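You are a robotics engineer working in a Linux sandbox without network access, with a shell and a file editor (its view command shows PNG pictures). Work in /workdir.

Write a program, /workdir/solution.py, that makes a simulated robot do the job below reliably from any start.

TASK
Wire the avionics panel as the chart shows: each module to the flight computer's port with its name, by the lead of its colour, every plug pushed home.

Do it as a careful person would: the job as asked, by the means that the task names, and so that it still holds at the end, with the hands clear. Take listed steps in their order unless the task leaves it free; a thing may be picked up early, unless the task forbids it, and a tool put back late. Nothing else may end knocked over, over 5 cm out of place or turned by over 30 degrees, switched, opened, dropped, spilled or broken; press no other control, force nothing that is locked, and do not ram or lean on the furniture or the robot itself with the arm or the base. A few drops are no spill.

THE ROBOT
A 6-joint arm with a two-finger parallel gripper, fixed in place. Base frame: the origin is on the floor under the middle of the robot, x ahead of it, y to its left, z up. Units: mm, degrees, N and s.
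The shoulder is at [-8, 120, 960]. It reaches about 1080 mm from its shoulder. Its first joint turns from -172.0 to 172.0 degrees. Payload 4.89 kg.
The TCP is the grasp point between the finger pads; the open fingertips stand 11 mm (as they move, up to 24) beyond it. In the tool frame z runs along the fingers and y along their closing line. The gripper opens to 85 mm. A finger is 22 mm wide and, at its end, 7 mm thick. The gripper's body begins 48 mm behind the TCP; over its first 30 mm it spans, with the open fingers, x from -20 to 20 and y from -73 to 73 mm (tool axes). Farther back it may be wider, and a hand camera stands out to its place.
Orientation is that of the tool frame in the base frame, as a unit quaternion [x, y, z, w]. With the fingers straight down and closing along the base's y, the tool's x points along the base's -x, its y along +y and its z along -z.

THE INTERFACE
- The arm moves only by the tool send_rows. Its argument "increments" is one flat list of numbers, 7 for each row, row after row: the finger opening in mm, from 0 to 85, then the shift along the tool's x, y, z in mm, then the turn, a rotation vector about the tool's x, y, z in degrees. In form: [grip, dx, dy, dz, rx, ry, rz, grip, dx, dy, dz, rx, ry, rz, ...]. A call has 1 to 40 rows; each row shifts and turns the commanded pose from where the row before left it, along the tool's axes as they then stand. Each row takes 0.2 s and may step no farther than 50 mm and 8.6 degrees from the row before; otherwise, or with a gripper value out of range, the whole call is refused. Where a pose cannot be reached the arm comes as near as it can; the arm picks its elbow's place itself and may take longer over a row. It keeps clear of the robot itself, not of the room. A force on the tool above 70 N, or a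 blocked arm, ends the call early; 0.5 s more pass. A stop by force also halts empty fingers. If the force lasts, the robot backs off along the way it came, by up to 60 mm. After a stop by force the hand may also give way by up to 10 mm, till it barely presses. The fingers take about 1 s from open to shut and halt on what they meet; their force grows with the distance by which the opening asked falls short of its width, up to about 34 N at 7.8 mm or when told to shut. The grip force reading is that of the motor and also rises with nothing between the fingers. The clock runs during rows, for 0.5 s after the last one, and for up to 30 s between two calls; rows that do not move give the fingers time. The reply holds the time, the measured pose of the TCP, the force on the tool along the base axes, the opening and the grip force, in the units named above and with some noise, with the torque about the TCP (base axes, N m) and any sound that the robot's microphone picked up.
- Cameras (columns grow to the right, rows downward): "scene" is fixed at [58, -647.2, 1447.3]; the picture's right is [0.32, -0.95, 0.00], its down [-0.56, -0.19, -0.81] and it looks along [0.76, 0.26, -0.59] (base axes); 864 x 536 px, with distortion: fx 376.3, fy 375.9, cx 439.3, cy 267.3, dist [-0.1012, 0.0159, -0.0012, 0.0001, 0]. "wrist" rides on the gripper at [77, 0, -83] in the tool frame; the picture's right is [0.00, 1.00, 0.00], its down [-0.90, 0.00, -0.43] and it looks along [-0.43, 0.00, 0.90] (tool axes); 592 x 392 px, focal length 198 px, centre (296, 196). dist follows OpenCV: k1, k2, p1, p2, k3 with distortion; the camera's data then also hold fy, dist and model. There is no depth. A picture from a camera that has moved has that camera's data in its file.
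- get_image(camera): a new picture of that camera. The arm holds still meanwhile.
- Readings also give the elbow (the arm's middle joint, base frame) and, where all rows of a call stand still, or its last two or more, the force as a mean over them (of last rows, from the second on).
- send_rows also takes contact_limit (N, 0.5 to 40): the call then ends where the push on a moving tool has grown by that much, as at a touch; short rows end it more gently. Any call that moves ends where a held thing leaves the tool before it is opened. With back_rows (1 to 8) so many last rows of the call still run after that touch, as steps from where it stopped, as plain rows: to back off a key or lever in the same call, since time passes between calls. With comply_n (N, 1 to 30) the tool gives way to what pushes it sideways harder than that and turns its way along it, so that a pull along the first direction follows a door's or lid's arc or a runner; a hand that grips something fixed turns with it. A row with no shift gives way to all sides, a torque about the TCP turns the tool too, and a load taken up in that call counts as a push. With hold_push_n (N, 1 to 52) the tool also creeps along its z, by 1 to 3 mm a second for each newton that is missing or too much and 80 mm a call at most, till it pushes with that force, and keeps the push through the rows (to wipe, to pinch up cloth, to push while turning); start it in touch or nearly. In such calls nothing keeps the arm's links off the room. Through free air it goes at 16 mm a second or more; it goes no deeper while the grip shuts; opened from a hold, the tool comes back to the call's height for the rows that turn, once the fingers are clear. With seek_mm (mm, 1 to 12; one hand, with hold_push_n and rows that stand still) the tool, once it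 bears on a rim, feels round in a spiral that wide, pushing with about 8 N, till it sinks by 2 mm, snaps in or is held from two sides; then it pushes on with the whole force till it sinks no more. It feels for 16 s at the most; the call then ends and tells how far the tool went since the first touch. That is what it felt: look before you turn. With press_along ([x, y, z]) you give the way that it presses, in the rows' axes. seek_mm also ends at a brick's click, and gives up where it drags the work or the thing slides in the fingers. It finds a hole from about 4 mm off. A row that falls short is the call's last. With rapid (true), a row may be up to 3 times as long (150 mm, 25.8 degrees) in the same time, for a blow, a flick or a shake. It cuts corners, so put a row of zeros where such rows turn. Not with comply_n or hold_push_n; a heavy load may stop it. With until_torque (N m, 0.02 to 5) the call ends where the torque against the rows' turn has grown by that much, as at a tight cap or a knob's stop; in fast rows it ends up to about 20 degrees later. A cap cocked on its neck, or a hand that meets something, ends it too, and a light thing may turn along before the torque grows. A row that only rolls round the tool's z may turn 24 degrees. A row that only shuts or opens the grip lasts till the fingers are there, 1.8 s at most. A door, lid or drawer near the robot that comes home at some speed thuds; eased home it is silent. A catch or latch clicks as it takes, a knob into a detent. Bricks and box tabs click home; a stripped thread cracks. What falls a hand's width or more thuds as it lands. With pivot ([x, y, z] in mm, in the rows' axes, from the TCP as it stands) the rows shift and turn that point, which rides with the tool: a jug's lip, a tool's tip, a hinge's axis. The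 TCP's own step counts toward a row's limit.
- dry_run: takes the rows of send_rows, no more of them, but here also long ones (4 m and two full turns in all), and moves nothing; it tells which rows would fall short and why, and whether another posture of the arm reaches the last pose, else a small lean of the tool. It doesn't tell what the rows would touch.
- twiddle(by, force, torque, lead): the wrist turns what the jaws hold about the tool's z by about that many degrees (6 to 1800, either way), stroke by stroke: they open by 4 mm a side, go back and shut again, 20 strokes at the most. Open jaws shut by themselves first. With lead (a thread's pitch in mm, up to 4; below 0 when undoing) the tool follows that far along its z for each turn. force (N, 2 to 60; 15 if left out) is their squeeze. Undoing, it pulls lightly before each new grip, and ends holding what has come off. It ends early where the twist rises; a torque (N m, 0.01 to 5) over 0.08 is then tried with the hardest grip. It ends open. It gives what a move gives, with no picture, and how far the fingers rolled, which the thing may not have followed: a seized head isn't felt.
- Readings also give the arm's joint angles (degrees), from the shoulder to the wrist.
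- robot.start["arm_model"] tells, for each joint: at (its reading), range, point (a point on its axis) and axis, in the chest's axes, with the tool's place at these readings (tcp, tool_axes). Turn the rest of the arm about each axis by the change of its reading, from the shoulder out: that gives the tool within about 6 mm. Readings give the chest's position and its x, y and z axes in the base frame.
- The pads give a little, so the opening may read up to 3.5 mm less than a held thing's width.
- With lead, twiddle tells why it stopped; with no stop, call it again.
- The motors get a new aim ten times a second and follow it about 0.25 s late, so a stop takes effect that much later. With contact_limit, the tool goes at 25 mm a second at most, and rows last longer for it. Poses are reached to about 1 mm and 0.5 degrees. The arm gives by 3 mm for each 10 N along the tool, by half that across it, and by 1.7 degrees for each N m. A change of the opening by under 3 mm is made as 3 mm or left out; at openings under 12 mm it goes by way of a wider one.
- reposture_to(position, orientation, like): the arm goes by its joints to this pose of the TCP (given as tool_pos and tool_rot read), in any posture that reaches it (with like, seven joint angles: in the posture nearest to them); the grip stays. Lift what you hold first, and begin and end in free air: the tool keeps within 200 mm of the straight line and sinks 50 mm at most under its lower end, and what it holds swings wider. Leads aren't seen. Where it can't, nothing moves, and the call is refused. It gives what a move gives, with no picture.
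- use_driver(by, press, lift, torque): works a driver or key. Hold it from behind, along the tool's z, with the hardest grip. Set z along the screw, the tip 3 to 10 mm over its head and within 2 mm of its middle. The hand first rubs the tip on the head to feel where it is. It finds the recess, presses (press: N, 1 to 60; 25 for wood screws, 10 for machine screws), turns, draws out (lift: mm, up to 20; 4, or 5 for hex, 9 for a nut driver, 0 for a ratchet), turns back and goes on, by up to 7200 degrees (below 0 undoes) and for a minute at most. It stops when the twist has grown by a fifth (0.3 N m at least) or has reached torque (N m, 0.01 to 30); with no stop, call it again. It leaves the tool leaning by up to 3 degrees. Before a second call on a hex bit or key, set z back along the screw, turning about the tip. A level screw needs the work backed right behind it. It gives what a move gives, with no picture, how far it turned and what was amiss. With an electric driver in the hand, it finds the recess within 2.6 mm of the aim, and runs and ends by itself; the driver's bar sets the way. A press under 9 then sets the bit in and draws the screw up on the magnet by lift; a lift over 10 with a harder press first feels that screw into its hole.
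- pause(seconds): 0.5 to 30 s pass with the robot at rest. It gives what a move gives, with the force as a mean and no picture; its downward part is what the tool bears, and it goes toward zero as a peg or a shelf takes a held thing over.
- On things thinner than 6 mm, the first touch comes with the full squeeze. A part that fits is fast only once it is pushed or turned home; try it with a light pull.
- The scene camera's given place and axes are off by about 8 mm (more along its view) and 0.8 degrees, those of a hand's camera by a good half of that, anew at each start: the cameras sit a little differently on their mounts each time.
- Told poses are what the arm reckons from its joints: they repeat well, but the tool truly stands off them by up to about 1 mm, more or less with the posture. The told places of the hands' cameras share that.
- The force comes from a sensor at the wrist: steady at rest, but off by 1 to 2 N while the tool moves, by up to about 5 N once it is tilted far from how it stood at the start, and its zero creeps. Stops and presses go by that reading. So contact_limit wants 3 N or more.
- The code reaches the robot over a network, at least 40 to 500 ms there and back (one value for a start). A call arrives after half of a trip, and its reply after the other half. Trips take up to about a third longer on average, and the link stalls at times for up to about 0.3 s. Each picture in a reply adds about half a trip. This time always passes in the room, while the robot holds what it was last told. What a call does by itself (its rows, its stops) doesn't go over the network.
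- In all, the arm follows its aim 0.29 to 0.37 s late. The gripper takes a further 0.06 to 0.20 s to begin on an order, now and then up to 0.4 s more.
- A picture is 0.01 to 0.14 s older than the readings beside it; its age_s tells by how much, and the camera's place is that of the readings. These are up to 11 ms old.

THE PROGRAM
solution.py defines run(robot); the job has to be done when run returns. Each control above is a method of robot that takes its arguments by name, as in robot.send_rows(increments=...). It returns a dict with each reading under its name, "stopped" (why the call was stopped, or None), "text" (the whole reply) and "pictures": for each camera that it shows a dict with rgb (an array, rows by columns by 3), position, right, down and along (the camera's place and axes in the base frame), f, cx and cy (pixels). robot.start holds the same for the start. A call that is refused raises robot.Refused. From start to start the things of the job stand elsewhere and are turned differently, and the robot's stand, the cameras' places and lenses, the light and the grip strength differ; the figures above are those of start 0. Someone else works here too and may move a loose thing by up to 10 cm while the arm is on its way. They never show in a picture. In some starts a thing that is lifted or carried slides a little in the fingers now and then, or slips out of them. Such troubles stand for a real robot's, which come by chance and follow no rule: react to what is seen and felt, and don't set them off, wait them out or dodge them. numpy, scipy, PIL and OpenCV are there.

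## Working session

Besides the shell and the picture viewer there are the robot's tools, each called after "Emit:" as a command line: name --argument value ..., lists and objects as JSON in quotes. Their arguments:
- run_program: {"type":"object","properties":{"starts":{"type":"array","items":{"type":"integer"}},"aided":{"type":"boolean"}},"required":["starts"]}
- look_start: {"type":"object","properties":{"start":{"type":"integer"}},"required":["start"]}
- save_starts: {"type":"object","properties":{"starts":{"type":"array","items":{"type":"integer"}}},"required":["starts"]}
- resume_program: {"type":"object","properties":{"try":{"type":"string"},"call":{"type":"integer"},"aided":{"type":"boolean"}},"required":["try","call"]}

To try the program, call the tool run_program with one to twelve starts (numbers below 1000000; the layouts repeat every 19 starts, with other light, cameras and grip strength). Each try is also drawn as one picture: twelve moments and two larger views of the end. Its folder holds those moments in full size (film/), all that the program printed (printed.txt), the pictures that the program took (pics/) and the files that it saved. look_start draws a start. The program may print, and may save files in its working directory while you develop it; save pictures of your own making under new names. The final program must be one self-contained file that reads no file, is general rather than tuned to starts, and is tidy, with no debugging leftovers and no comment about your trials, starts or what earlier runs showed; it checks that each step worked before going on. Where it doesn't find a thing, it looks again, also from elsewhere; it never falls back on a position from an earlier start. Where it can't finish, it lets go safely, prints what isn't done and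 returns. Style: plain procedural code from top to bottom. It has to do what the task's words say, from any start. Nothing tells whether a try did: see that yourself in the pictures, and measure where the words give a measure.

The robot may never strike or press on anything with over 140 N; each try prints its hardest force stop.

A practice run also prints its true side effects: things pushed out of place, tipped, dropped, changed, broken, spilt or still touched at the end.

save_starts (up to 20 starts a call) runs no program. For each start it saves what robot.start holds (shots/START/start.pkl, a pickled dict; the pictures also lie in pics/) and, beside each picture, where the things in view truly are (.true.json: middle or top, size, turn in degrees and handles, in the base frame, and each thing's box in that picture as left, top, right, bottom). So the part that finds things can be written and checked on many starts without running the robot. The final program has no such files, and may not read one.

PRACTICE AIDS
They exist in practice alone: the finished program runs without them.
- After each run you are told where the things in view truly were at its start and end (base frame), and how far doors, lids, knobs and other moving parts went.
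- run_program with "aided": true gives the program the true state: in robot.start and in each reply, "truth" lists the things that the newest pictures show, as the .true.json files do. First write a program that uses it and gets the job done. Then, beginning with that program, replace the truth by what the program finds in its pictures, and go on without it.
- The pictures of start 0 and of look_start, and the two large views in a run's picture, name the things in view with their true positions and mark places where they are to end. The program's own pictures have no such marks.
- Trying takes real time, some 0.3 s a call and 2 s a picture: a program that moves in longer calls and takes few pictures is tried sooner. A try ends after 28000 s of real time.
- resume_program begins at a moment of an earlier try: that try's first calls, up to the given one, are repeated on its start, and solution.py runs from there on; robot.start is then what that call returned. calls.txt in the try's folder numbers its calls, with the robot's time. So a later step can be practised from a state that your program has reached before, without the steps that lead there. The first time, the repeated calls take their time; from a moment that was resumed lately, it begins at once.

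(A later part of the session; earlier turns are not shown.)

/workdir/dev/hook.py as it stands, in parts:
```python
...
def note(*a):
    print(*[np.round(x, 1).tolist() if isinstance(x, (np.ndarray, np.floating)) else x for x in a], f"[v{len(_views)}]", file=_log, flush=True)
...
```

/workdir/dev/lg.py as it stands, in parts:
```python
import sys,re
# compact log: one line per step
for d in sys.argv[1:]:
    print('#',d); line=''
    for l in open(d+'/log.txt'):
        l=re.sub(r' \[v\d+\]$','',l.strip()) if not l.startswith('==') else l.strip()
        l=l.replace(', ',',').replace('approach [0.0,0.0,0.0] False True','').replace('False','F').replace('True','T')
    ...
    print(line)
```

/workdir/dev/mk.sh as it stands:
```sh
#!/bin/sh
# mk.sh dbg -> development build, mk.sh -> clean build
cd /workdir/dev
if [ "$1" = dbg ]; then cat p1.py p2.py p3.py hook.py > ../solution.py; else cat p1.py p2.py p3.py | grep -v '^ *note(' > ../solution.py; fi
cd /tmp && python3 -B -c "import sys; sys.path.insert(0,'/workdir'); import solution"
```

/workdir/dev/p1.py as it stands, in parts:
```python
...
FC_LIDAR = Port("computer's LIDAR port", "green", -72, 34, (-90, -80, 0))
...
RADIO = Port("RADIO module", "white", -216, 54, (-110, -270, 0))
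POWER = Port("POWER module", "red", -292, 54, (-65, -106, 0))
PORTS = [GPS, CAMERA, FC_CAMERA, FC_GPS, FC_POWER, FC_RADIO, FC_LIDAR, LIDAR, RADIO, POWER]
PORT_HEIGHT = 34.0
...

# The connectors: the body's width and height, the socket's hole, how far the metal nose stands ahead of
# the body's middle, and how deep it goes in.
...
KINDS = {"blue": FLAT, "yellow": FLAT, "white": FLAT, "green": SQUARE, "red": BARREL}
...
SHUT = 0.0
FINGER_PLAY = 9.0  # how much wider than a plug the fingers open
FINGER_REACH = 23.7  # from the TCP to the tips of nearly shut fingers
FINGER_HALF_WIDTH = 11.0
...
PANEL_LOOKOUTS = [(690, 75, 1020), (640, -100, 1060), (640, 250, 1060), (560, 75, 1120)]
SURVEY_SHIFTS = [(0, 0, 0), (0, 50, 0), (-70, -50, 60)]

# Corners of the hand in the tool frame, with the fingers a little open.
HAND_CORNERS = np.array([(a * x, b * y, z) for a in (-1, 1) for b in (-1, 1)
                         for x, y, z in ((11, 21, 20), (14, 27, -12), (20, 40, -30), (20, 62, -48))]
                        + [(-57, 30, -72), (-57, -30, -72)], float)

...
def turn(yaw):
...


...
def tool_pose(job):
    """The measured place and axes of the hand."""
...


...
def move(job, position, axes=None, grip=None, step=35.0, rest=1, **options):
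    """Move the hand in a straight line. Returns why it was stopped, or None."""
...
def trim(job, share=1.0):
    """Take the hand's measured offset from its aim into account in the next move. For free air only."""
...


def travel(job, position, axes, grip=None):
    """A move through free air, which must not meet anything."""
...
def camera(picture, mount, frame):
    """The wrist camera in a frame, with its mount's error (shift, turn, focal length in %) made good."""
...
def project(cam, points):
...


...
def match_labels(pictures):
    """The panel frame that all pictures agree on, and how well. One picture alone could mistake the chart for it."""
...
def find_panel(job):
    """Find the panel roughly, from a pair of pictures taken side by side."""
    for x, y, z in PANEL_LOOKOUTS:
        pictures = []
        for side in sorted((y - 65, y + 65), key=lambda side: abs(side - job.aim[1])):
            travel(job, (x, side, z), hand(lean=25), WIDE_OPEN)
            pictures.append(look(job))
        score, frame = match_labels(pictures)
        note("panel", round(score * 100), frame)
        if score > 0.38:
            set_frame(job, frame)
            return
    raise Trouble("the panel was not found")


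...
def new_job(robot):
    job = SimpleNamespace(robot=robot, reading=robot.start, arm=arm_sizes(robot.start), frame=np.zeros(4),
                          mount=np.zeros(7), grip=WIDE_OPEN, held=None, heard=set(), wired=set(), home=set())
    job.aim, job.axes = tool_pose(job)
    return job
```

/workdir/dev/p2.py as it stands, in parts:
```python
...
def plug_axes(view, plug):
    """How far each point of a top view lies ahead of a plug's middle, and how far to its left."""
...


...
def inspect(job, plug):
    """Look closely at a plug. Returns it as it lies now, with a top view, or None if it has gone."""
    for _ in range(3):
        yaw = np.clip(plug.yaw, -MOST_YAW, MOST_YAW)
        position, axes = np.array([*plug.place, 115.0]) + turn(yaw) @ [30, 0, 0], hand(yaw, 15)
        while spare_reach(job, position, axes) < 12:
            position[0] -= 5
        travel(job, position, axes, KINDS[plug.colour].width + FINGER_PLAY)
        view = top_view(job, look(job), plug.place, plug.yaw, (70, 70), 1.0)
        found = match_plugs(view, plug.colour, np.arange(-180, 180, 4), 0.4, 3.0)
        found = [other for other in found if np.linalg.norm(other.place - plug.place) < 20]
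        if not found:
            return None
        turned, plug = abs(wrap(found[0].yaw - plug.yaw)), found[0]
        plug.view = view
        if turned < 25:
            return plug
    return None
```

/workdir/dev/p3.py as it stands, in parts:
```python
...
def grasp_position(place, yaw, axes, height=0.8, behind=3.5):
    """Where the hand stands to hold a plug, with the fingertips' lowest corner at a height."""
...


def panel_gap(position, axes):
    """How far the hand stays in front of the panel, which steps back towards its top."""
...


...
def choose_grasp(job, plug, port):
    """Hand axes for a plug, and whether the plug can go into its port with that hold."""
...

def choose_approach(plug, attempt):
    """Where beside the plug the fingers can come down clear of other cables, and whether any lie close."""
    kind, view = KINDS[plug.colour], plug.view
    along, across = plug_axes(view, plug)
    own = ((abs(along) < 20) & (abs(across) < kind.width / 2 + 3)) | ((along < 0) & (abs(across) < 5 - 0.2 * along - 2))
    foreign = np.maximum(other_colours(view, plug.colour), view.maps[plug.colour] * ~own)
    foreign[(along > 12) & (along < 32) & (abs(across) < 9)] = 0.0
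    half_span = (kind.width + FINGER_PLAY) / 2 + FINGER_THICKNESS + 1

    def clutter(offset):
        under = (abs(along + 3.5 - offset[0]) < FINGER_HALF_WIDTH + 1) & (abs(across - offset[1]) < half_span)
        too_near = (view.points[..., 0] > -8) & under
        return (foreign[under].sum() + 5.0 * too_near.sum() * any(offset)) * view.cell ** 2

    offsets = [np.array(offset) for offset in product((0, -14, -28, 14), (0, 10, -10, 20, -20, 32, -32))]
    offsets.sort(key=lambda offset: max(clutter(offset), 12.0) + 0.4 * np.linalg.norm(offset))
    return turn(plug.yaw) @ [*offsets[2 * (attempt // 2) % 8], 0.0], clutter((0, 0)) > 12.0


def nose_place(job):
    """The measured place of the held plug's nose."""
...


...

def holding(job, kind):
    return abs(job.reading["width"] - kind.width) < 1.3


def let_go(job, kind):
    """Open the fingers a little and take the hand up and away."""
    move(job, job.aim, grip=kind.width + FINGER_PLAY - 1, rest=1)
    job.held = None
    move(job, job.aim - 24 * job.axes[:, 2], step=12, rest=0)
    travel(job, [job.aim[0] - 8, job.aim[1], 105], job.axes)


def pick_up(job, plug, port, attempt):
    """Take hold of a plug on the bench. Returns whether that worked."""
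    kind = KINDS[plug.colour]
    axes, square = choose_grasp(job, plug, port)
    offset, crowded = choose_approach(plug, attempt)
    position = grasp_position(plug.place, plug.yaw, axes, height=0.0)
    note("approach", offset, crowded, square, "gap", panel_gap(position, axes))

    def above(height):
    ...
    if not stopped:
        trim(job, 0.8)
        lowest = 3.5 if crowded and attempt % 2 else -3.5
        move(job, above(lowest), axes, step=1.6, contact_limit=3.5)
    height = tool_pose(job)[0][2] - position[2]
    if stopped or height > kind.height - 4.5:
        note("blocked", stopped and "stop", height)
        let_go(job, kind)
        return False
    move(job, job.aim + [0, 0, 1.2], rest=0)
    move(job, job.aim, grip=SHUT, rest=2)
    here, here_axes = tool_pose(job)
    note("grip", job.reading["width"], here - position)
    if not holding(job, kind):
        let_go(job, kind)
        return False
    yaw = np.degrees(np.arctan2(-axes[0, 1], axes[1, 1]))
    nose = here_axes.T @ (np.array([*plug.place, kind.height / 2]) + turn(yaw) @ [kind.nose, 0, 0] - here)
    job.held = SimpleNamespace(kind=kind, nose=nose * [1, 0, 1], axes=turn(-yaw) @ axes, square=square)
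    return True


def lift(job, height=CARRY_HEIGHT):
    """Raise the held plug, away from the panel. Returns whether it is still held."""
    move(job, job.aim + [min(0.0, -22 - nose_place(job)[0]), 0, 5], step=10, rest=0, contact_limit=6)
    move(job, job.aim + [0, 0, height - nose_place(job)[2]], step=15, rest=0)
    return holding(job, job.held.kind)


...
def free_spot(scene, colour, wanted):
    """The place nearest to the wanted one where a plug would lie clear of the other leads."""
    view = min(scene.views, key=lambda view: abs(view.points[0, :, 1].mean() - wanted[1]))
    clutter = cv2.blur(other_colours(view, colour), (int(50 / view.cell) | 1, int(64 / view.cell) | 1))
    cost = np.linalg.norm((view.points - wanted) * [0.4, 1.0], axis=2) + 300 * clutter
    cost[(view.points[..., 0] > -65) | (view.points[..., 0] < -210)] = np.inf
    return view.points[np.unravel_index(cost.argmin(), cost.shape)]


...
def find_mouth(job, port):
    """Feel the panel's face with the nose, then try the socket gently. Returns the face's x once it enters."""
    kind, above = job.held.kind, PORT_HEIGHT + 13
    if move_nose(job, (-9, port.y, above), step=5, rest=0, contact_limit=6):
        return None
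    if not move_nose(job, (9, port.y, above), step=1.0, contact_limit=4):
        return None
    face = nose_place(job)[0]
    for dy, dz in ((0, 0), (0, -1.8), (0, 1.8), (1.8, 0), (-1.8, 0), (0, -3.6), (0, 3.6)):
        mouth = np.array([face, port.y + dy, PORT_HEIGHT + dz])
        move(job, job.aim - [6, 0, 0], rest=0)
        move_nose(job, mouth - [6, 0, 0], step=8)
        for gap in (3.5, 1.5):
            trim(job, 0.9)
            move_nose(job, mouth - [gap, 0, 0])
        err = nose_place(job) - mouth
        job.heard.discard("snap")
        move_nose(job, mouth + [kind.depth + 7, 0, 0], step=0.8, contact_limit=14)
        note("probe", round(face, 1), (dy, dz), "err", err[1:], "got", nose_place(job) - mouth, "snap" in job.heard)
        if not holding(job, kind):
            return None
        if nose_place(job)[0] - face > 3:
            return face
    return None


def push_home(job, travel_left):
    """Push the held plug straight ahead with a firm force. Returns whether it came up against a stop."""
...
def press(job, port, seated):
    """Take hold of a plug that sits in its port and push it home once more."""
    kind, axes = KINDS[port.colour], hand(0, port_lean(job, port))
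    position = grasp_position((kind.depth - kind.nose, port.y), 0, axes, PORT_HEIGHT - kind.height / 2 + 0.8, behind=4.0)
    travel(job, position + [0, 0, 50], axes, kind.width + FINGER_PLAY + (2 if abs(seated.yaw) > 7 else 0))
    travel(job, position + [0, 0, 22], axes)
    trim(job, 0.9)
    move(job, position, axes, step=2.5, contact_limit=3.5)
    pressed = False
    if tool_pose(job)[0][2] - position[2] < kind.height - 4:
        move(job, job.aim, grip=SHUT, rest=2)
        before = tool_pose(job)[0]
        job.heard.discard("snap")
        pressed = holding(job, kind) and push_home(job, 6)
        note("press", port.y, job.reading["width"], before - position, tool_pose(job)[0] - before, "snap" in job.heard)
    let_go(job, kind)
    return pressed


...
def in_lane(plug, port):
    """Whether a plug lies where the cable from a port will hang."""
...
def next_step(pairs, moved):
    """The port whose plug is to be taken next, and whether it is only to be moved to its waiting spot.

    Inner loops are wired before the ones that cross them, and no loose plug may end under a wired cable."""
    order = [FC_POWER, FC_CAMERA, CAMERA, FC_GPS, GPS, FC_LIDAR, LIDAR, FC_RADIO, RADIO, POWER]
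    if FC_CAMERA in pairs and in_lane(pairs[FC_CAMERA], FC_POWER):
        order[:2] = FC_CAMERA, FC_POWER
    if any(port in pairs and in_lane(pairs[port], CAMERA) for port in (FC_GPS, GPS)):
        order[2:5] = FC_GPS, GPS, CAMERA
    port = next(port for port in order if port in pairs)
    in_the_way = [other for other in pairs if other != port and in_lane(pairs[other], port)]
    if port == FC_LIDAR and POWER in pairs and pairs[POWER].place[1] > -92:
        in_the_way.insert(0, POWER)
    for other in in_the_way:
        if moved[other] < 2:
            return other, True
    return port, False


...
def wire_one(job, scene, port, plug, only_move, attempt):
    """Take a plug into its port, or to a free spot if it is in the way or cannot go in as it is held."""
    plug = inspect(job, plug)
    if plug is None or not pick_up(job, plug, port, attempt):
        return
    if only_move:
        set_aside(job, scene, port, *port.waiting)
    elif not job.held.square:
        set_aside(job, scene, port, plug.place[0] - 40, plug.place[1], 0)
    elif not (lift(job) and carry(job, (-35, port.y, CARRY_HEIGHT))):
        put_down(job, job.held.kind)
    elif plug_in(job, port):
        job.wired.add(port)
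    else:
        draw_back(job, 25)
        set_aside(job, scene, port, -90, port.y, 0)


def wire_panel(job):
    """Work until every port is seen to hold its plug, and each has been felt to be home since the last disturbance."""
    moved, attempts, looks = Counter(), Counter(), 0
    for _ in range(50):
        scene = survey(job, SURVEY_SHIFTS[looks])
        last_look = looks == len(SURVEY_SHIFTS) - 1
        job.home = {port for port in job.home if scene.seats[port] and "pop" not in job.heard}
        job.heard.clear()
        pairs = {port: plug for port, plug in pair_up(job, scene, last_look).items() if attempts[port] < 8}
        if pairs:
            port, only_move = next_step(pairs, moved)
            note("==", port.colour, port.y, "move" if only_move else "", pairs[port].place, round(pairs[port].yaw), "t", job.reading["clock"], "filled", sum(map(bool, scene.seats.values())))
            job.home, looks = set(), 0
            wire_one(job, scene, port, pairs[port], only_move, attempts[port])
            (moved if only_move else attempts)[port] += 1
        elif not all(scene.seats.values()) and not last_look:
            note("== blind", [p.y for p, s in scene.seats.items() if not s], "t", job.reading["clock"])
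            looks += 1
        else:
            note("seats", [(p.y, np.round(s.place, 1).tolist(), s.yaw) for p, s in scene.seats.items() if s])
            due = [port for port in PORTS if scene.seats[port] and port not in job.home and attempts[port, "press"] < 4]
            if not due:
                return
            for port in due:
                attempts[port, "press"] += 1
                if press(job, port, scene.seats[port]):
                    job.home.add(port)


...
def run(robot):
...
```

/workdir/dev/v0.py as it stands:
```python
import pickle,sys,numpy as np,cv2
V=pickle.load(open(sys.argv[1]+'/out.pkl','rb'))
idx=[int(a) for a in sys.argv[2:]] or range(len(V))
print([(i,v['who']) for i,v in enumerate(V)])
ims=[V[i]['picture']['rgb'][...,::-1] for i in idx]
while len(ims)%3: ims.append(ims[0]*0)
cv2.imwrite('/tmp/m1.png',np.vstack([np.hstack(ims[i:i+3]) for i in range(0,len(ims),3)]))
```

View /tmp/m1.png

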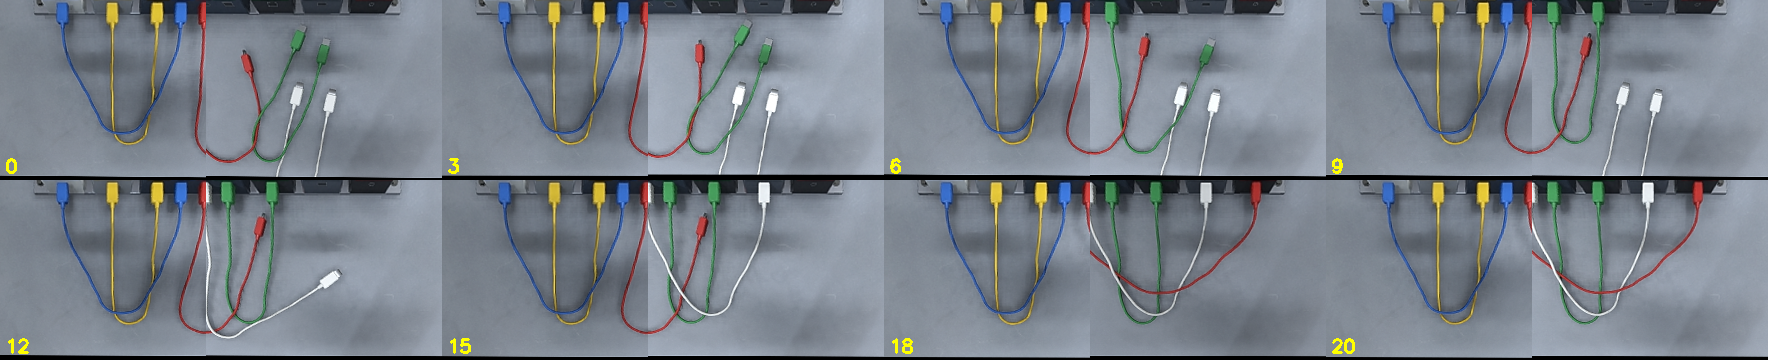

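```bash
cd /workdir/dev; python3 - <<'E'
import pickle,numpy as np,cv2
from p1 import *
for d,fr in (('013_start59',None),('013_start61',None),('013_start62',None),('013_start60',[880,85,739,0])):
    V=pickle.load(open(f'../runs/{d}/out.pkl','rb')); fr=np.array(fr or V[-1]['frame'],float)
    P=[]
    for v in V[:2]:
        p=dict(v['picture']); im=p['rgb'].copy(); cam=camera(p,np.zeros(7),fr)
        c=project(cam,[[x,y,z] for x in(-5,40) for y in(-330,255) for z in(0,60)]).astype(np.int32)
        cv2.fillConvexPoly(im,cv2.convexHull(c),(60,60,60)); p['rgb']=im; P.append(p)
    print(d,match_labels(P))
E
python3 - <<'E'
s=open('/workdir/dev/p1.py').read()
s=s.replace('if score > 0.38:','if score > 0.3:').replace('(-65, -106, 0)','(-55, -106, -20)')
open('/workdir/dev/p1.py','w').write(s)
s=open('/workdir/dev/p3.py').read()
s=s.replace('(view.points[..., 0] > -65)','(view.points[..., 0] > -54)')
s=s.replace('''    if port == FC_LIDAR and POWER in pairs and pairs[POWER].place[1] > -92:
''','''    if port == FC_LIDAR and POWER in pairs and (pairs[POWER].place[1] > -92 or pairs[POWER].place[0] < -125):
''')
open('/workdir/dev/p3.py','w').write(s)
E
sh mk.sh dbg
```

```text
013_start59 (np.float32(0.24516888), array([736.22846255, 133.99869752, 716.        ,  12.        ]))
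013_start61 (np.float32(0.19638348), array([997.42076494,  79.42177067, 796.        ,   6.5       ]))
013_start62 (np.float32(0.2041796), array([ 7.10880525e+02,  9.78001998e+01,  6.66000000e+02, -5.00000000e-01]))
013_start60 (np.float32(0.18931845), array([789.95440062, -27.56891249, 680.        ,   2.5       ]))
```

Emit:
run_program --starts '[70,65,66,71,74,75]'

```text
start 70: the program ran to its end; ended at 898 s after 463 calls; force stops 0; side effects: none; picture: runs/020_start70/film.png
truly, at the start (base frame, mm): blue lead middle [684.0, 450.0, 743.0]; blue plug middle [805.0, 410.0, 745.0], turned -121.0 degrees; blue plug middle [776.0, 362.0, 745.0], turned -121.0 degrees; yellow lead middle [667.0, 243.0, 743.0]; yellow plug middle [786.0, 291.0, 745.0], turned -80.0 degrees; yellow plug middle [795.0, 236.0, 745.0], turned -80.0 degrees; green lead middle [673.0, -35.0, 744.0]; green plug middle [786.0, 21.0, 746.0], turned -78.0 degrees; green plug middle [805.0, -30.0, 746.0], turned -77.0 degrees; white lead middle [605.0, -187.0, 743.0]; white plug middle [715.0, -120.0, 745.0], turned -71.0 degrees; white plug middle [732.0, -173.0, 745.0], turned -71.0 degrees; red lead middle [665.0, 50.0, 744.0]; red plug middle [766.0, 150.0, 746.0], turned -62.0 degrees; red plug middle [789.0, 72.0, 746.0], turned -59.0 degrees
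truly, at the end (base frame, mm): blue lead middle [752.0, 263.0, 760.0]; blue plug middle [870.0, 354.0, 774.0], turned -90.0 degrees; blue plug middle [869.0, 174.0, 774.0], turned -90.0 degrees; yellow lead middle [746.0, 241.0, 757.0]; yellow plug middle [869.0, 278.0, 774.0], turned -90.0 degrees; yellow plug middle [869.0, 210.0, 774.0], turned -90.0 degrees; green lead middle [748.0, 40.0, 755.0]; green plug middle [871.0, 66.0, 774.0], turned -90.0 degrees; green plug middle [872.0, -2.0, 774.0], turned -90.0 degrees; white lead middle [752.0, 13.0, 758.0]; white plug middle [869.0, 102.0, 773.0], turned -90.0 degrees; white plug middle [869.0, -78.0, 774.0], turned -90.0 degrees; red lead middle [738.0, 110.0, 752.0]; red plug middle [870.0, 138.0, 774.0], turned -90.0 degrees; red plug middle [861.0, 58.0, 746.0], turned -102.0 degrees
Not done: the red lead is not known to be home in the POWER module.
real 714 cpu 58

start 65: the program ran to its end; ended at 816 s after 466 calls; force stops 0; side effects: none; picture: runs/020_start65/film.png
truly, at the start (base frame, mm): blue lead middle [642.0, 407.0, 743.0]; blue plug middle [770.0, 424.0, 745.0], turned -94.0 degrees; blue plug middle [763.0, 379.0, 745.0], turned -91.0 degrees; yellow lead middle [641.0, 371.0, 744.0]; yellow plug middle [771.0, 319.0, 745.0], turned -117.0 degrees; yellow plug middle [714.0, 283.0, 745.0], turned -118.0 degrees; green lead middle [678.0, 29.0, 743.0]; green plug middle [808.0, 49.0, 746.0], turned -90.0 degrees; green plug middle [801.0, -5.0, 746.0], turned -93.0 degrees; white lead middle [659.0, -221.0, 743.0]; white plug middle [756.0, -137.0, 745.0], turned -62.0 degrees; white plug middle [782.0, -187.0, 745.0], turned -62.0 degrees; red lead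 middle [624.0, 85.0, 744.0]; red plug middle [725.0, 169.0, 746.0], turned -69.0 degrees; red plug middle [759.0, 100.0, 746.0], turned -69.0 degrees
truly, at the end (base frame, mm): blue lead middle [703.0, 314.0, 758.0]; blue plug middle [819.0, 404.0, 774.0], turned -90.0 degrees; blue plug middle [820.0, 224.0, 774.0], turned -90.0 degrees; yellow lead middle [696.0, 290.0, 757.0]; yellow plug middle [819.0, 328.0, 774.0], turned -90.0 degrees; yellow plug middle [819.0, 260.0, 774.0], turned -90.0 degrees; green lead middle [697.0, 77.0, 756.0]; green plug middle [822.0, 116.0, 774.0], turned -90.0 degrees; green plug middle [822.0, 48.0, 774.0], turned -90.0 degrees; white lead middle [702.0, 61.0, 759.0]; white plug middle [820.0, 152.0, 774.0], turned -90.0 degrees; white plug middle [819.0, -28.0, 774.0], turned -90.0 degrees; red lead middle [715.0, 43.0, 760.0]; red plug middle [820.0, 188.0, 774.0], turned -90.0 degrees; red plug middle [820.0, -104.0, 774.0], turned -90.0 degrees; wiring chart middle [1050.0, 146.0, 873.0], turned -87.0 degrees
All five leads are wired and all ten plugs are home.
real 716 cpu 37

start 66: the program ran to its end; ended at 736 s after 376 calls; force stops 0; side effects: none; picture: runs/020_start66/film.png
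truly, at the start (base frame, mm): blue lead middle [533.0, 299.0, 743.0]; blue plug middle [659.0, 276.0, 745.0], turned -113.0 degrees; blue plug middle [637.0, 225.0, 745.0], turned -113.0 degrees; yellow lead middle [614.0, 128.0, 743.0]; yellow plug middle [738.0, 163.0, 745.0], turned -87.0 degrees; yellow plug middle [741.0, 107.0, 745.0], turned -87.0 degrees; green lead middle [608.0, -139.0, 743.0]; green plug middle [737.0, -170.0, 746.0], turned -111.0 degrees; green plug middle [706.0, -219.0, 746.0], turned -115.0 degrees; white lead middle [503.0, -240.0, 743.0]; white plug middle [629.0, -215.0, 745.0], turned -92.0 degrees; white plug middle [627.0, -271.0, 745.0], turned -92.0 degrees; red lead middle [613.0, -90.0, 745.0]; red plug middle [688.0, 23.0, 746.0], turned -53.0 degrees; red plug middle [739.0, -46.0, 746.0], turned -54.0 degrees
truly, at the end (base frame, mm): blue lead middle [652.0, 163.0, 760.0]; blue plug middle [770.0, 254.0, 774.0], turned -90.0 degrees; blue plug middle [770.0, 74.0, 774.0], turned -90.0 degrees; yellow lead middle [647.0, 150.0, 756.0]; yellow plug middle [770.0, 178.0, 774.0], turned -90.0 degrees; yellow plug middle [769.0, 110.0, 774.0], turned -90.0 degrees; green lead middle [647.0, -74.0, 756.0]; green plug middle [771.0, -34.0, 774.0], turned -90.0 degrees; green plug middle [772.0, -102.0, 774.0], turned -90.0 degrees; white lead middle [652.0, -89.0, 759.0]; white plug middle [770.0, 2.0, 774.0], turned -90.0 degrees; white plug middle [770.0, -178.0, 774.0], turned -90.0 degrees; red lead middle [665.0, -107.0, 760.0]; red plug middle [770.0, 38.0, 774.0], turned -90.0 degrees; red plug middle [770.0, -254.0, 774.0], turned -90.0 degrees; wiring chart middle [1025.0, 78.0, 873.0], turned -90.0 degrees
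All five leads are wired and all ten plugs are home.
real 580 cpu 37

start 71: the program ran to its end; ended at 676 s after 356 calls; force stops 0; side effects: none; picture: runs/020_start71/film.png
truly, at the start (base frame, mm): blue lead middle [690.0, 329.0, 743.0]; blue plug middle [817.0, 320.0, 745.0], turned -107.0 degrees; blue plug middle [801.0, 266.0, 745.0], turned -107.0 degrees; yellow lead middle [727.0, 248.0, 743.0]; yellow plug middle [854.0, 215.0, 745.0], turned -127.0 degrees; yellow plug middle [820.0, 170.0, 745.0], turned -127.0 degrees; green lead middle [710.0, -96.0, 743.0]; green plug middle [839.0, -83.0, 746.0], turned -97.0 degrees; green plug middle [832.0, -139.0, 746.0], turned -97.0 degrees; white lead middle [637.0, -232.0, 743.0]; white plug middle [764.0, -218.0, 745.0], turned -96.0 degrees; white plug middle [758.0, -274.0, 745.0], turned -96.0 degrees; red lead middle [664.0, 16.0, 743.0]; red plug middle [798.0, 25.0, 746.0], turned -105.0 degrees; red plug middle [777.0, -58.0, 746.0], turned -105.0 degrees
truly, at the end (base frame, mm): blue lead middle [752.0, 163.0, 760.0]; blue plug middle [870.0, 254.0, 774.0], turned -90.0 degrees; blue plug middle [870.0, 74.0, 774.0], turned -90.0 degrees; yellow lead middle [748.0, 130.0, 757.0]; yellow plug middle [870.0, 178.0, 774.0], turned -90.0 degrees; yellow plug middle [870.0, 110.0, 774.0], turned -90.0 degrees; green lead middle [747.0, -74.0, 756.0]; green plug middle [872.0, -34.0, 774.0], turned -90.0 degrees; green plug middle [872.0, -102.0, 774.0], turned -90.0 degrees; white lead middle [752.0, -89.0, 759.0]; white plug middle [870.0, 2.0, 774.0], turned -90.0 degrees; white plug middle [870.0, -178.0, 774.0], turned -90.0 degrees; red lead middle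 [765.0, -107.0, 760.0]; red plug middle [870.0, 38.0, 774.0], turned -90.0 degrees; red plug middle [870.0, -254.0, 774.0], turned -90.0 degrees; wiring chart middle [1104.0, -50.0, 873.0], turned -85.0 degrees
All five leads are wired and all ten plugs are home.
real 553 cpu 34

start 74: the program ran to its end; ended at 692 s after 376 calls; force stops 0; side effects: none; picture: runs/020_start74/film.png
truly, at the start (base frame, mm): blue lead middle [774.0, 349.0, 743.0]; blue plug middle [895.0, 390.0, 745.0], turned -84.0 degrees; blue plug middle [901.0, 334.0, 745.0], turned -84.0 degrees; yellow lead middle [729.0, 198.0, 743.0]; yellow plug middle [856.0, 211.0, 745.0], turned -96.0 degrees; yellow plug middle [850.0, 156.0, 745.0], turned -96.0 degrees; green lead middle [674.0, -53.0, 743.0]; green plug middle [802.0, -26.0, 746.0], turned -91.0 degrees; green plug middle [801.0, -82.0, 746.0], turned -91.0 degrees; white lead middle [660.0, -200.0, 743.0]; white plug middle [773.0, -139.0, 745.0], turned -74.0 degrees; white plug middle [788.0, -193.0, 745.0], turned -74.0 degrees; red lead middle [770.0, 90.0, 743.0]; red plug middle [905.0, 106.0, 746.0], turned -102.0 degrees; red plug middle [887.0, 22.0, 746.0], turned -102.0 degrees
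truly, at the end (base frame, mm): blue lead middle [802.0, 213.0, 759.0]; blue plug middle [919.0, 304.0, 774.0], turned -90.0 degrees; blue plug middle [919.0, 124.0, 774.0], turned -90.0 degrees; yellow lead middle [796.0, 191.0, 756.0]; yellow plug middle [920.0, 228.0, 774.0], turned -90.0 degrees; yellow plug middle [919.0, 160.0, 774.0], turned -90.0 degrees; green lead middle [797.0, -24.0, 756.0]; green plug middle [922.0, 16.0, 774.0], turned -90.0 degrees; green plug middle [921.0, -52.0, 774.0], turned -90.0 degrees; white lead middle [802.0, -39.0, 758.0]; white plug middle [919.0, 52.0, 774.0], turned -90.0 degrees; white plug middle [919.0, -128.0, 774.0], turned -90.0 degrees; red lead middle [815.0, -57.0, 759.0]; red plug middle [920.0, 88.0, 774.0], turned -90.0 degrees; red plug middle [920.0, -204.0, 774.0], turned -90.0 degrees; wiring chart middle [1166.0, 103.0, 873.0], turned -90.0 degrees
All five leads are wired and all ten plugs are home.
real 597 cpu 36

start 75: the program ran to its end; ended at 757 s after 376 calls; force stops 0; side effects: none; picture: runs/020_start75/film.png
truly, at the start (base frame, mm): blue lead middle [597.0, 349.0, 743.0]; blue plug middle [724.0, 360.0, 745.0], turned -98.0 degrees; blue plug middle [716.0, 304.0, 745.0], turned -98.0 degrees; yellow lead middle [676.0, 199.0, 744.0]; yellow plug middle [787.0, 260.0, 745.0], turned -73.0 degrees; yellow plug middle [804.0, 207.0, 745.0], turned -76.0 degrees; green lead middle [624.0, -151.0, 743.0]; green plug middle [733.0, -81.0, 746.0], turned -70.0 degrees; green plug middle [752.0, -134.0, 746.0], turned -70.0 degrees; white lead middle [664.0, -296.0, 743.0]; white plug middle [757.0, -209.0, 745.0], turned -60.0 degrees; white plug middle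 [786.0, -257.0, 745.0], turned -60.0 degrees; red lead middle [602.0, 126.0, 743.0]; red plug middle [728.0, 101.0, 746.0], turned -120.0 degrees; red plug middle [701.0, 26.0, 746.0], turned -119.0 degrees
truly, at the end (base frame, mm): blue lead middle [703.0, 214.0, 757.0]; blue plug middle [819.0, 305.0, 774.0], turned -90.0 degrees; blue plug middle [819.0, 125.0, 774.0], turned -90.0 degrees; yellow lead middle [719.0, 142.0, 758.0]; yellow plug middle [819.0, 229.0, 774.0], turned -90.0 degrees; yellow plug middle [819.0, 161.0, 774.0], turned -90.0 degrees; green lead middle [697.0, -20.0, 755.0]; green plug middle [822.0, 16.0, 774.0], turned -90.0 degrees; green plug middle [822.0, -52.0, 774.0], turned -90.0 degrees; white lead middle [702.0, -39.0, 758.0]; white plug middle [819.0, 53.0, 774.0], turned -90.0 degrees; white plug middle [820.0, -128.0, 774.0], turned -90.0 degrees; red lead middle [723.0, -40.0, 759.0]; red plug middle [820.0, 88.0, 774.0], turned -90.0 degrees; red plug middle [820.0, -204.0, 774.0], turned -90.0 degrees; wiring chart middle [1057.0, 101.0, 873.0], turned -97.0 degrees
All five leads are wired and all ten plugs are home.
real 620 cpu 37
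```

```bash
cd /workdir/dev; cat > lg2.py <<'E'
import sys,subprocess,re
# only unusual steps
for d in sys.argv[1:]:
    out=subprocess.run(['python3','lg.py',d],capture_output=True,text=True).stdout.splitlines()
    for l in out:
        if l.startswith('panel') and 'frame' in l: continue
        l=re.sub(r'P-?\d+:-?0\.[0-6]\b ?','',l); l=re.sub(r' t \d+\.\d','',l); l=re.sub(r'\.0\b','',l)
        if re.fullmatch(r'== \w+ -?\d+  \S+ -?\d+ \[v\d+\] +(gap \S+ )?w\S+ z[0-2](\.\d)? p\S+ home \S+ T',l) or l.strip()=='seats 10 []': continue
        print(l[:230])
E
python3 lg2.py ../runs/020_*; python3 v1.py ../runs/020_start70 24 27 30 33 36 39 42 45
```

```text
# ../runs/020_start65
== yellow 72  [-119,96] -30 [v14]  w17.3 z2.2 p1.5>-0 p1.5(0,-1.8)>-0 p1.5(0,1.8)>-0.1 p1.5(1.8,0)>0.1 p1.5(-1.8,0)>4.9 home 9.1 T
== yellow 140  [-61,132] -40 [v17]  w16.7 z2.1 p0.8>-0 p0.8(0,-1.8)>0.7 p0.8(0,1.8)>4.4 home 9 T
== blue 36  [-47,176] 20 [v20]  w16.7 z2.2 p2>0.6 p2(0,-1.8)>0.1 p2(0,1.8)>-0.1 p2(1.8,0)>0.2 p2(-1.8,0)>4.8 home 8.8 T
== blue 216  [-61,232] 30 [v23]  w17.3 z2.3 p1.6>0.1 p1.6(0,-1.8)>0.2 p1.6(0,1.8)>0.3 p1.6(1.8,0)>0.2 p1.6(-1.8,0)>5 home 9.2 T
== red -292 move [-69,-91] 10 [v26]  w13.1 z2.3
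== white -36  [-77,-327] 30 [v35]  w17.3 z2.2 p3.5>-0.2 p3.5(0,-1.8)>-0.2 p3.5(0,1.8)>-0.3 p3.5(1.8,0)>0 p3.5(-1.8,0)>4.7 home 9 T
seats 10 [(-72, [-2.8, -2.2], -4)] 
seats 10 [(-72, [-2.8, -1.5], -4)]
# ../runs/020_start66
== red -292 move [-41,-85] 20 [v26]  w13.3 z1.9
seats 10 [(-72, [-2.8, -3], -4)] P72:0.7 
# ../runs/020_start70
== red -292 move [-79,-69] 40 [v26]  w12.9 z1.9
== red -292 move [-59,-85] 0 [v29]  w12.9 z1.8
== green -72  [-83,-109] -20 [v32]  w16.1 z7.9 p1.4>8.9 home 13.1 T
== red -292  [-23,-79] -10 [v44] approach [-4.8,-19.4,0] T T gap 6.7 blocked stop 36.7
== red -292  [-27,-78] -10 [v47] approach [-4.8,-19.4,0] T T gap 5.9 blocked stop 31.3
== red -292  [-23,-79] -10 [v50] approach [-5.6,-31.5,0] T T gap 4.5 blocked stop 13.8
== red -292  [-23,-79] -10 [v53] approach [-7.7,-31,0] T T gap 6.7 blocked stop 14
== red -292  [-23,-79] -10 [v56] approach [-21.3,-27.7,0] T T gap 6.7 blocked stop 13.2
== red -292  [-23,-79] -10 [v59] approach [-21.3,-27.7,0] T T gap 6.7 blocked stop 13
== red -292  [-25,-76] -10 [v62] approach [-22.3,26.2,0] T T gap 6 blocked stop 29.7
== red -292  [-23,-79] -10 [v65] approach [-22.3,26.2,0] T T gap 6.5 blocked stop 27.8
== blind [-292] [v68]
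== blind [-292] [v70]
seats 9 [(-72, [-2.8, -3], -6)] P-36:0.7 P-72:1 
seats 9 [(-72, [-2.8, -3.8], -4)]
# ../runs/020_start71
# ../runs/020_start74
== red 0  [-27,18] -10 [v11] gap 3.1 w13.2 z3.1 p2.5>5.3 home 9.6 T
== red -292 move [-47,-65] 0 [v26]  w13.2 z2.6
seats 10 [(-72, [-2.8, -3], -4), (-140, [-2.8, -0.8], 0)] P36:0.9 P-140:0.8 P-216:0.8 
seats 10 [(-72, [-2.8, -2.2], -4), (-140, [-2.8, -0.8], 0)]
# ../runs/020_start75
== red -292 move [-133,-63] -20 [v26]  w12.8 z1.7
```

View /tmp/m1.png

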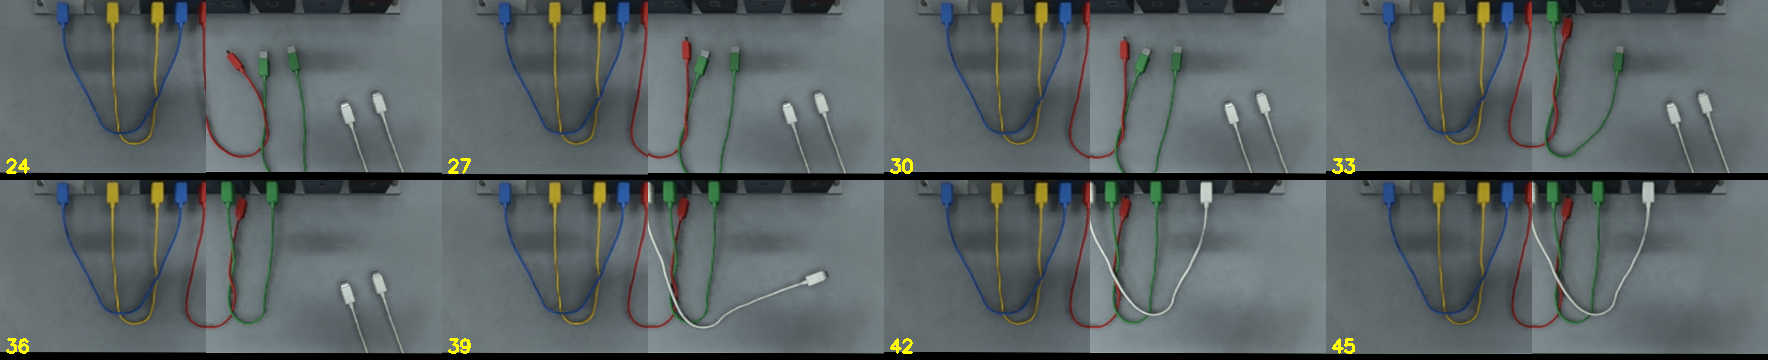

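```bash
cd /workdir/dev; for d in ../runs/020_* ../runs/013_start6[12] ../runs/013_start59; do echo $d $(grep frame $d/log.txt); done; cat t2.py | head -30; grep -E "probe" ../runs/020_start65/log.txt | head -8; python3 v0.py ../runs/020_start65 2 3 4 5 6 7 >/dev/null
```

```text
../runs/020_start65 frame [828.6, 189.4, 739.0, -0.0] [-0.2, -1.4, 4.3, -0.3, 0.8, 0.1, 0.1] [v9]
../runs/020_start66 frame [780.0, 36.9, 739.1, -0.1] [1.4, -2.0, -5.4, -0.1, -0.0, -0.5, 0.1] [v9]
../runs/020_start70 frame [880.7, 138.7, 739.7, -0.0] [4.2, -1.3, 5.3, -0.3, -0.1, 0.0, 0.1] [v9]
../runs/020_start71 frame [879.9, 38.6, 739.9, -0.0] [7.5, -2.1, 9.7, -0.3, 0.6, 0.5, 0.3] [v9]
../runs/020_start74 frame [928.3, 88.5, 738.6, -0.0] [5.0, -3.7, -1.1, -0.3, -0.2, -0.0, -0.1] [v9]
../runs/020_start75 frame [831.0, 88.7, 739.5, 0.0] [-0.3, 0.3, 2.6, 0.4, 0.8, -0.3, -0.0] [v9]
../runs/013_start61 frame [729.8, 189.4, 739.1, 0.0] [-1.7, -4.1, -7.5, -0.4, 0.3, 0.4, -0.0] [v9]
../runs/013_start62 frame [780.6, 187.2, 739.8, -0.0] [-0.7, -0.4, -3.2, -0.3, -0.1, 0.3, 0.2] [v9]
../runs/013_start59 frame [880.3, 186.2, 739.2, 0.0] [-6.3, 1.1, 4.4, -0.5, 0.3, 0.0, 0.1] [v9]
import pickle,sys,numpy as np,cv2,time,glob
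np.set_printoptions(suppress=True,precision=2,linewidth=200)
from p1 import *
for d in sys.argv[1:]:
    V=pickle.load(open(d+'/out.pkl','rb'))
    t=time.time(); sc,fr=match_labels(V[0]['picture']); print(d,round(sc,2),fr,round(time.time()-t,1))
    pics=[v['picture'] for v in V if v['who']=='view_sockets'][:7]
    job=SimpleNamespace(frame=fr,mount=np.zeros(7),aim=np.zeros(3),axes=np.eye(3))
    t=time.time(); n=fit_panel(job,pics,(12,5,2)); print('  ',n,job.frame,job.mount,round(time.time()-t,1))
probe 3.8 (0, 0) err [-0.7, -0.2] got [5.1, -1.5, 0.2] False [v12]
probe 1.5 (0, 0) err [0.5, -0.5] got [-0.0, 0.2, -0.2] False [v15]
probe 1.5 (0, -1.8) err [-0.0, 0.5] got [-0.0, 0.3, 0.7] False [v15]
probe 1.5 (0, 1.8) err [-0.3, -0.0] got [-0.1, -0.0, 0.1] False [v15]
probe 1.5 (1.8, 0) err [-0.6, 0.0] got [0.1, -0.1, -0.1] False [v15]
probe 1.5 (-1.8, 0) err [-0.7, -0.1] got [4.9, 0.3, -0.5] False [v15]
probe 0.8 (0, 0) err [0.4, -0.2] got [-0.0, 0.1, -0.3] False [v18]
probe 0.8 (0, -1.8) err [-0.2, 0.4] got [0.7, -0.9, 0.5] False [v18]
```

View /tmp/m1.png

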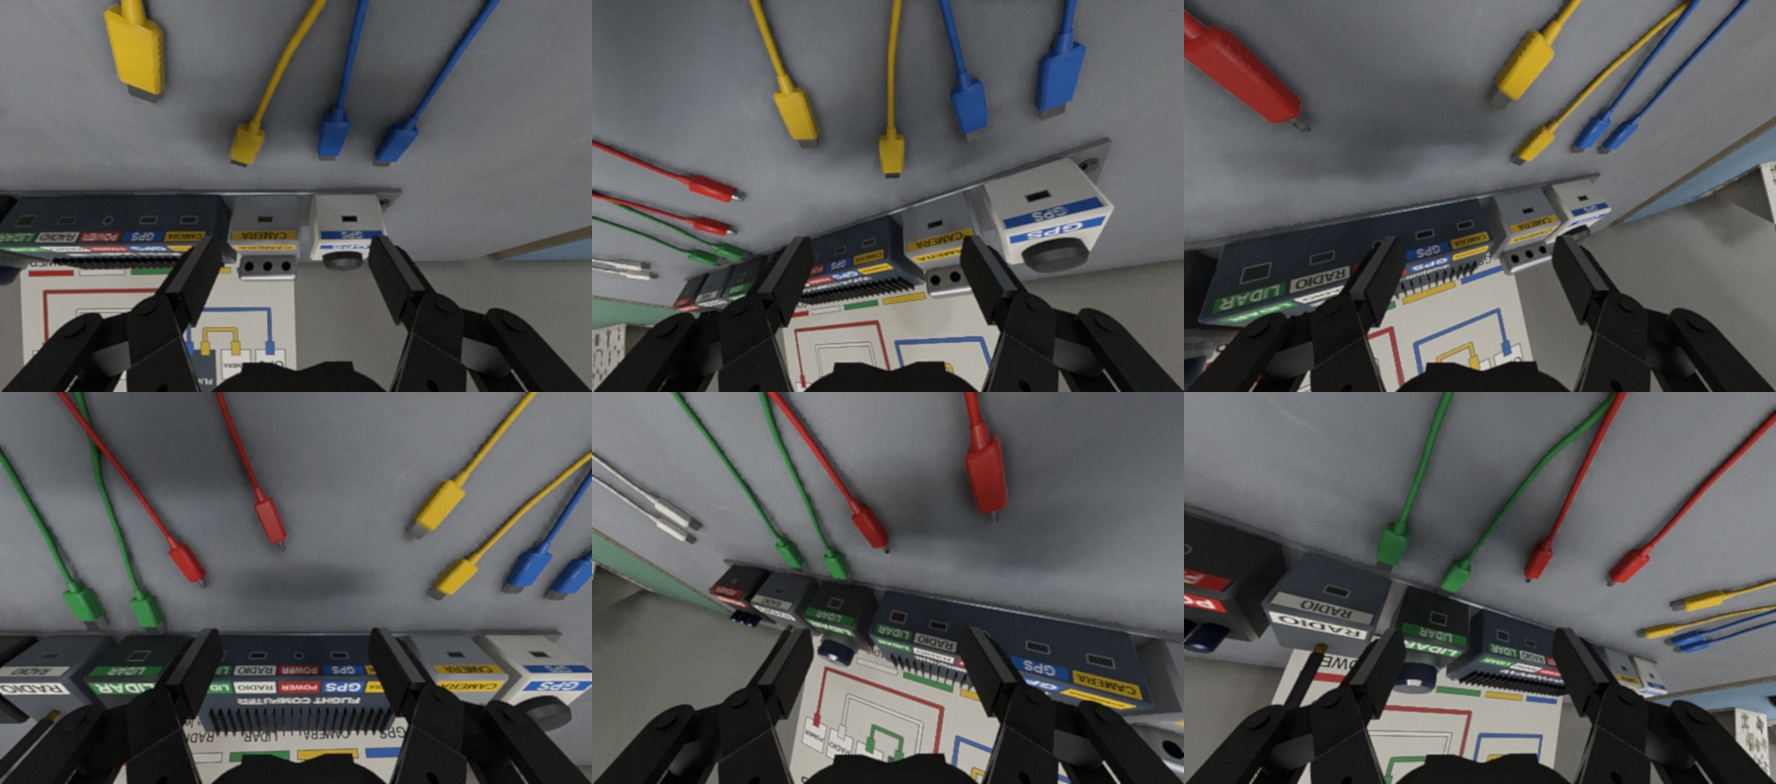

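```bash
cd /workdir/dev; mkdir -p bak3; cp p1.py p2.py p3.py bak3/; python3 - <<'E'
s=open('p1.py').read()
a=s.index('# The connectors:'); b=s.index('KINDS = ')
s=s[:a]+'''# The connectors: the body's width and height, the finger opening to take it with, the socket's hole, how far
# the metal nose stands ahead of the body's middle, and how deep it goes in.
FLAT = SimpleNamespace(width=17.0, height=10.0, opening=26.0, hole=(13.0, 5.5), round=False, nose=25.0, depth=9.3)
SQUARE = SimpleNamespace(width=16.0, height=13.0, opening=25.0, hole=(13.0, 9.5), round=False, nose=28.0, depth=13.3)
BARREL = SimpleNamespace(width=13.0, height=12.0, opening=22.0, hole=(6.5, 6.5), round=True, nose=26.0, depth=10.0)
CABLE = SimpleNamespace(width=4.0, height=7.0, opening=18.0)
'''+s[b:]
s=s.replace('FINGER_PLAY = 9.0  # how much wider than a plug the fingers open\n','')
s=s.replace('''SURVEY_SHIFTS = [(0, 0, 0), (0, 50, 0), (-70, -50, 60)]
''','''SURVEY_SHIFTS = [(0, 0, 0), (0, 50, 0), (-70, -50, 60)]

# Where to try a socket, in turn: sideways and upward from where it should be.
PROBES = [(0, 0), (0, -1.8), (-1.8, 0), (1.8, 0), (0, 1.8), (-1.8, -1.8), (1.8, -1.8), (-1.8, 1.8), (1.8, 1.8),
          (0, -3.6), (0, 3.6), (-3.4, 0), (3.4, 0)]
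''')
s=s.replace('held=None, heard=set(),','held=None, drift=0.0, heard=set(),')
open('p1.py','w').write(s)
s=open('p2.py').read()
s=s.replace('KINDS[plug.colour].width + FINGER_PLAY','KINDS[plug.colour].opening').replace('plug.yaw, (70, 70), 1.0)','plug.yaw, (100, 70), 1.0)')
open('p2.py','w').write(s)

s=open('p3.py').read()
s=s.replace('''def choose_approach(plug, attempt):
    """Where beside the plug the fingers can come down clear of other cables, and whether any lie close."""
    kind, view = KINDS[plug.colour], plug.view
''','''def choose_approach(plug, kind, attempt):
    """Where beside the plug the fingers can come down clear of other cables, and whether any lie close."""
    view = plug.view
''')
s=s.replace('(kind.width + FINGER_PLAY) / 2','kind.opening / 2').replace('kind.width + FINGER_PLAY - 1','kind.opening - 1').replace('kind.width + FINGER_PLAY','kind.opening')
s=s.replace('offsets[2 * (attempt // 2) % 8]','offsets[2 * (attempt // 3) % 8]')
a=s.index('def holding'); b=s.index('def let_go')
s=s[:a]+'''def holding(job):
    return abs(job.reading["width"] - job.held.width) < 1.3


'''+s[b:]
a=s.index('def pick_up'); b=s.index('def lift')
s=s[:a]+'''def pinch(job, plug, kind, axes, attempt):
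    """Close the fingers on a plug or cable, nudging other cables aside. Returns their opening, or None if blocked."""
    offset, crowded = choose_approach(plug, kind, attempt)
    position = grasp_position(plug.place, plug.yaw, axes, height=0.0)
    note("approach", offset, crowded, True, "gap", panel_gap(position, axes))

    def above(height):
        return position + height * axes[:, 2] / axes[2, 2]

    travel(job, above(46) + offset, axes, kind.opening)
    trim(job, 0.8)
    stopped = move(job, above(kind.height + 1.5) + offset, axes, step=4, contact_limit=3.5)
    if not stopped and offset.any():
        stopped = move(job, above(kind.height + 1.5), axes, step=4, contact_limit=4)
    if not stopped:
        trim(job, 0.8)
        move(job, above(3.5 if crowded and attempt % 3 == 1 else -3.5), axes, step=1.6, contact_limit=3.5)
    height = tool_pose(job)[0][2] - position[2]
    if stopped or height > kind.height - 4.5:
        note("blocked", stopped and "stop", height)
        return None
    move(job, job.aim + [0, 0, 0.6 if kind is CABLE else 1.2], rest=0)
    move(job, job.aim, grip=SHUT, rest=2)
    note("grip", job.reading["width"], tool_pose(job)[0] - position)
    return job.reading["width"]


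def pick_up(job, plug, port, attempt):
    """Take hold of a plug on the bench. Returns whether that worked."""
    kind = KINDS[plug.colour]
    axes, square = choose_grasp(job, plug, port)
    width = pinch(job, plug, kind, axes, attempt) or 0.0
    # A round plug fits at any roll, so it may also be held across its corners.
    widest = np.hypot(kind.width, kind.height) if kind.round and attempt else kind.width + 1.3
    if not kind.width - 1.3 < width < widest:
        if abs(width - kind.height) < 1.3:
            # It lies on its side. Off the bench, the twist in its cable can turn it back.
            move(job, job.aim + [0, 0, 30], step=10, contact_limit=6)
        let_go(job, kind)
        return False
    here, here_axes = tool_pose(job)
    yaw = np.degrees(np.arctan2(-axes[0, 1], axes[1, 1]))
    middle = np.array([*plug.place, (kind.height + width - kind.width) / 2])
    nose = here_axes.T @ (middle + turn(yaw) @ [kind.nose, 0, 0] - here)
    job.held = SimpleNamespace(kind=kind, width=width, nose=nose * [1, 0, 1], axes=turn(-yaw) @ axes, square=square)
    return True


def tug(job, scene, plug, port):
    """Draw a plug that the fingers cannot get at into the open, by its cable."""
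    along, across = plug_axes(plug.view, plug)
    cable = plug.view.maps[plug.colour] * (abs(along + 54) < 8) * (abs(across) < 14)
    behind = turn(plug.yaw)[:2, :2] @ [-50, (cable * across).sum() / (cable.sum() + 5)]
    tail = SimpleNamespace(colour=plug.colour, place=plug.place + behind, yaw=plug.yaw, view=plug.view)
    width = pinch(job, tail, CABLE, choose_grasp(job, tail, port)[0], 0)
    if width is not None and width < CABLE.width + 1.5:
        wanted = plug.place + [-40, np.clip(port.waiting[1] - plug.place[1], -30, 30)]
        shift = free_spot(scene, plug.colour, wanted) - plug.place
        move(job, job.aim + [0, 0, 2], rest=0)
        move(job, job.aim + [*shift, 0], step=5, contact_limit=5)
    let_go(job, CABLE)


'''+s[b:]
s=s.replace('holding(job, job.held.kind)','holding(job)').replace('''        if not holding(job, kind):
            return None''','''        if not holding(job):
            return None''')
s=s.replace('pressed = holding(job, kind) and push_home(job, 6)','pressed = job.reading["width"] > kind.height - 1.3 and push_home(job, 6)')
s=s.replace('''    for dy, dz in ((0, 0), (0, -1.8), (0, 1.8), (1.8, 0), (-1.8, 0), (0, -3.6), (0, 3.6)):
        mouth = np.array([face, port.y + dy, PORT_HEIGHT + dz])''','''    for dy, dz in PROBES:
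        mouth = np.array([face, port.y + job.drift + dy, PORT_HEIGHT + dz])''')
s=s.replace('''        return False
    let_go(job, kind)
    return True
''','''        return False
    job.drift = (job.drift + np.clip(nose_place(job)[1] - port.y, -2.5, 2.5)) / 2
    note("d", job.drift)
    let_go(job, kind)
    return True
''')
s=s.replace('grasp_position((kind.depth - kind.nose, port.y), 0,','grasp_position((kind.depth - kind.nose, port.y + job.drift), 0,')
a=s.index('    in_the_way = [other'); b=s.index('    for other in in_the_way')
s=s[:a]+'''    in_the_way = [other for other in pairs if other != port and in_lane(pairs[other], port)]
    if port.colour == "green" and POWER in pairs:
        # The last red plug waits midway between the green strands, and is taken there as soon as there is room.
        x, y = pairs[POWER].place - POWER.waiting[:2]
        room = all(abs(plug.place[1] - POWER.waiting[1]) > 38 or plug.place[0] < -125
                   for plug in pairs.values() if plug.colour != "red")
        in_the_way = [POWER] * bool(room and (abs(y) > 14 or x < -70)) + [other for other in in_the_way if other != POWER]
'''+s[b:]
s=s.replace('''    plug = inspect(job, plug)
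    if plug is None or not pick_up(job, plug, port, attempt):
        return
    if only_move:
''','''    plug = inspect(job, plug)
    if plug is None:
        return
    if attempt % 3 == 2:
        tug(job, scene, plug, port)
    elif not pick_up(job, plug, port, attempt):
        return
    elif only_move:
''')
s=s.replace('if attempts[port] < 8}','if attempts[port] < 10}')
open('p3.py','w').write(s)
E
grep -n "holding(" p3.py; awk '$2>545 && $2<600' ../runs/020_start70/calls.txt | grep -n image; grep "== red -292 " ../runs/020_start70/log.txt | head -4;  awk '$2>335 && $2<352' ../runs/013_start62/calls.txt
```

```text
70:def holding(job):
149:    return holding(job)
155:        if not holding(job):
158:            return holding(job)
209:        if not holding(job):
14:285 573.4 s get_image
16:287 577.4 s get_image
18:289 581.9 s get_image
25:296 591.7 s get_image
27:298 595.7 s get_image
== red -292 move [-79.0, -69.0] 40 t 295.4 filled 5 [v26]
== red -292 move [-59.0, -85.0] 0 t 332.3 filled 5 [v29]
== red -292  [-23.0, -79.0] -10 t 577.1 filled 9 [v44]
== red -292  [-27.0, -78.0] -10 t 595.4 filled 9 [v47]
159 335.4 s send_rows
160 337.8 s send_rows
161 339.4 s send_rows
162 340.9 s send_rows
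163 342.5 s send_rows
164 344.8 s send_rows
165 345.1 s get_image
166 349.0 s send_rows
167 349.3 s get_image
```

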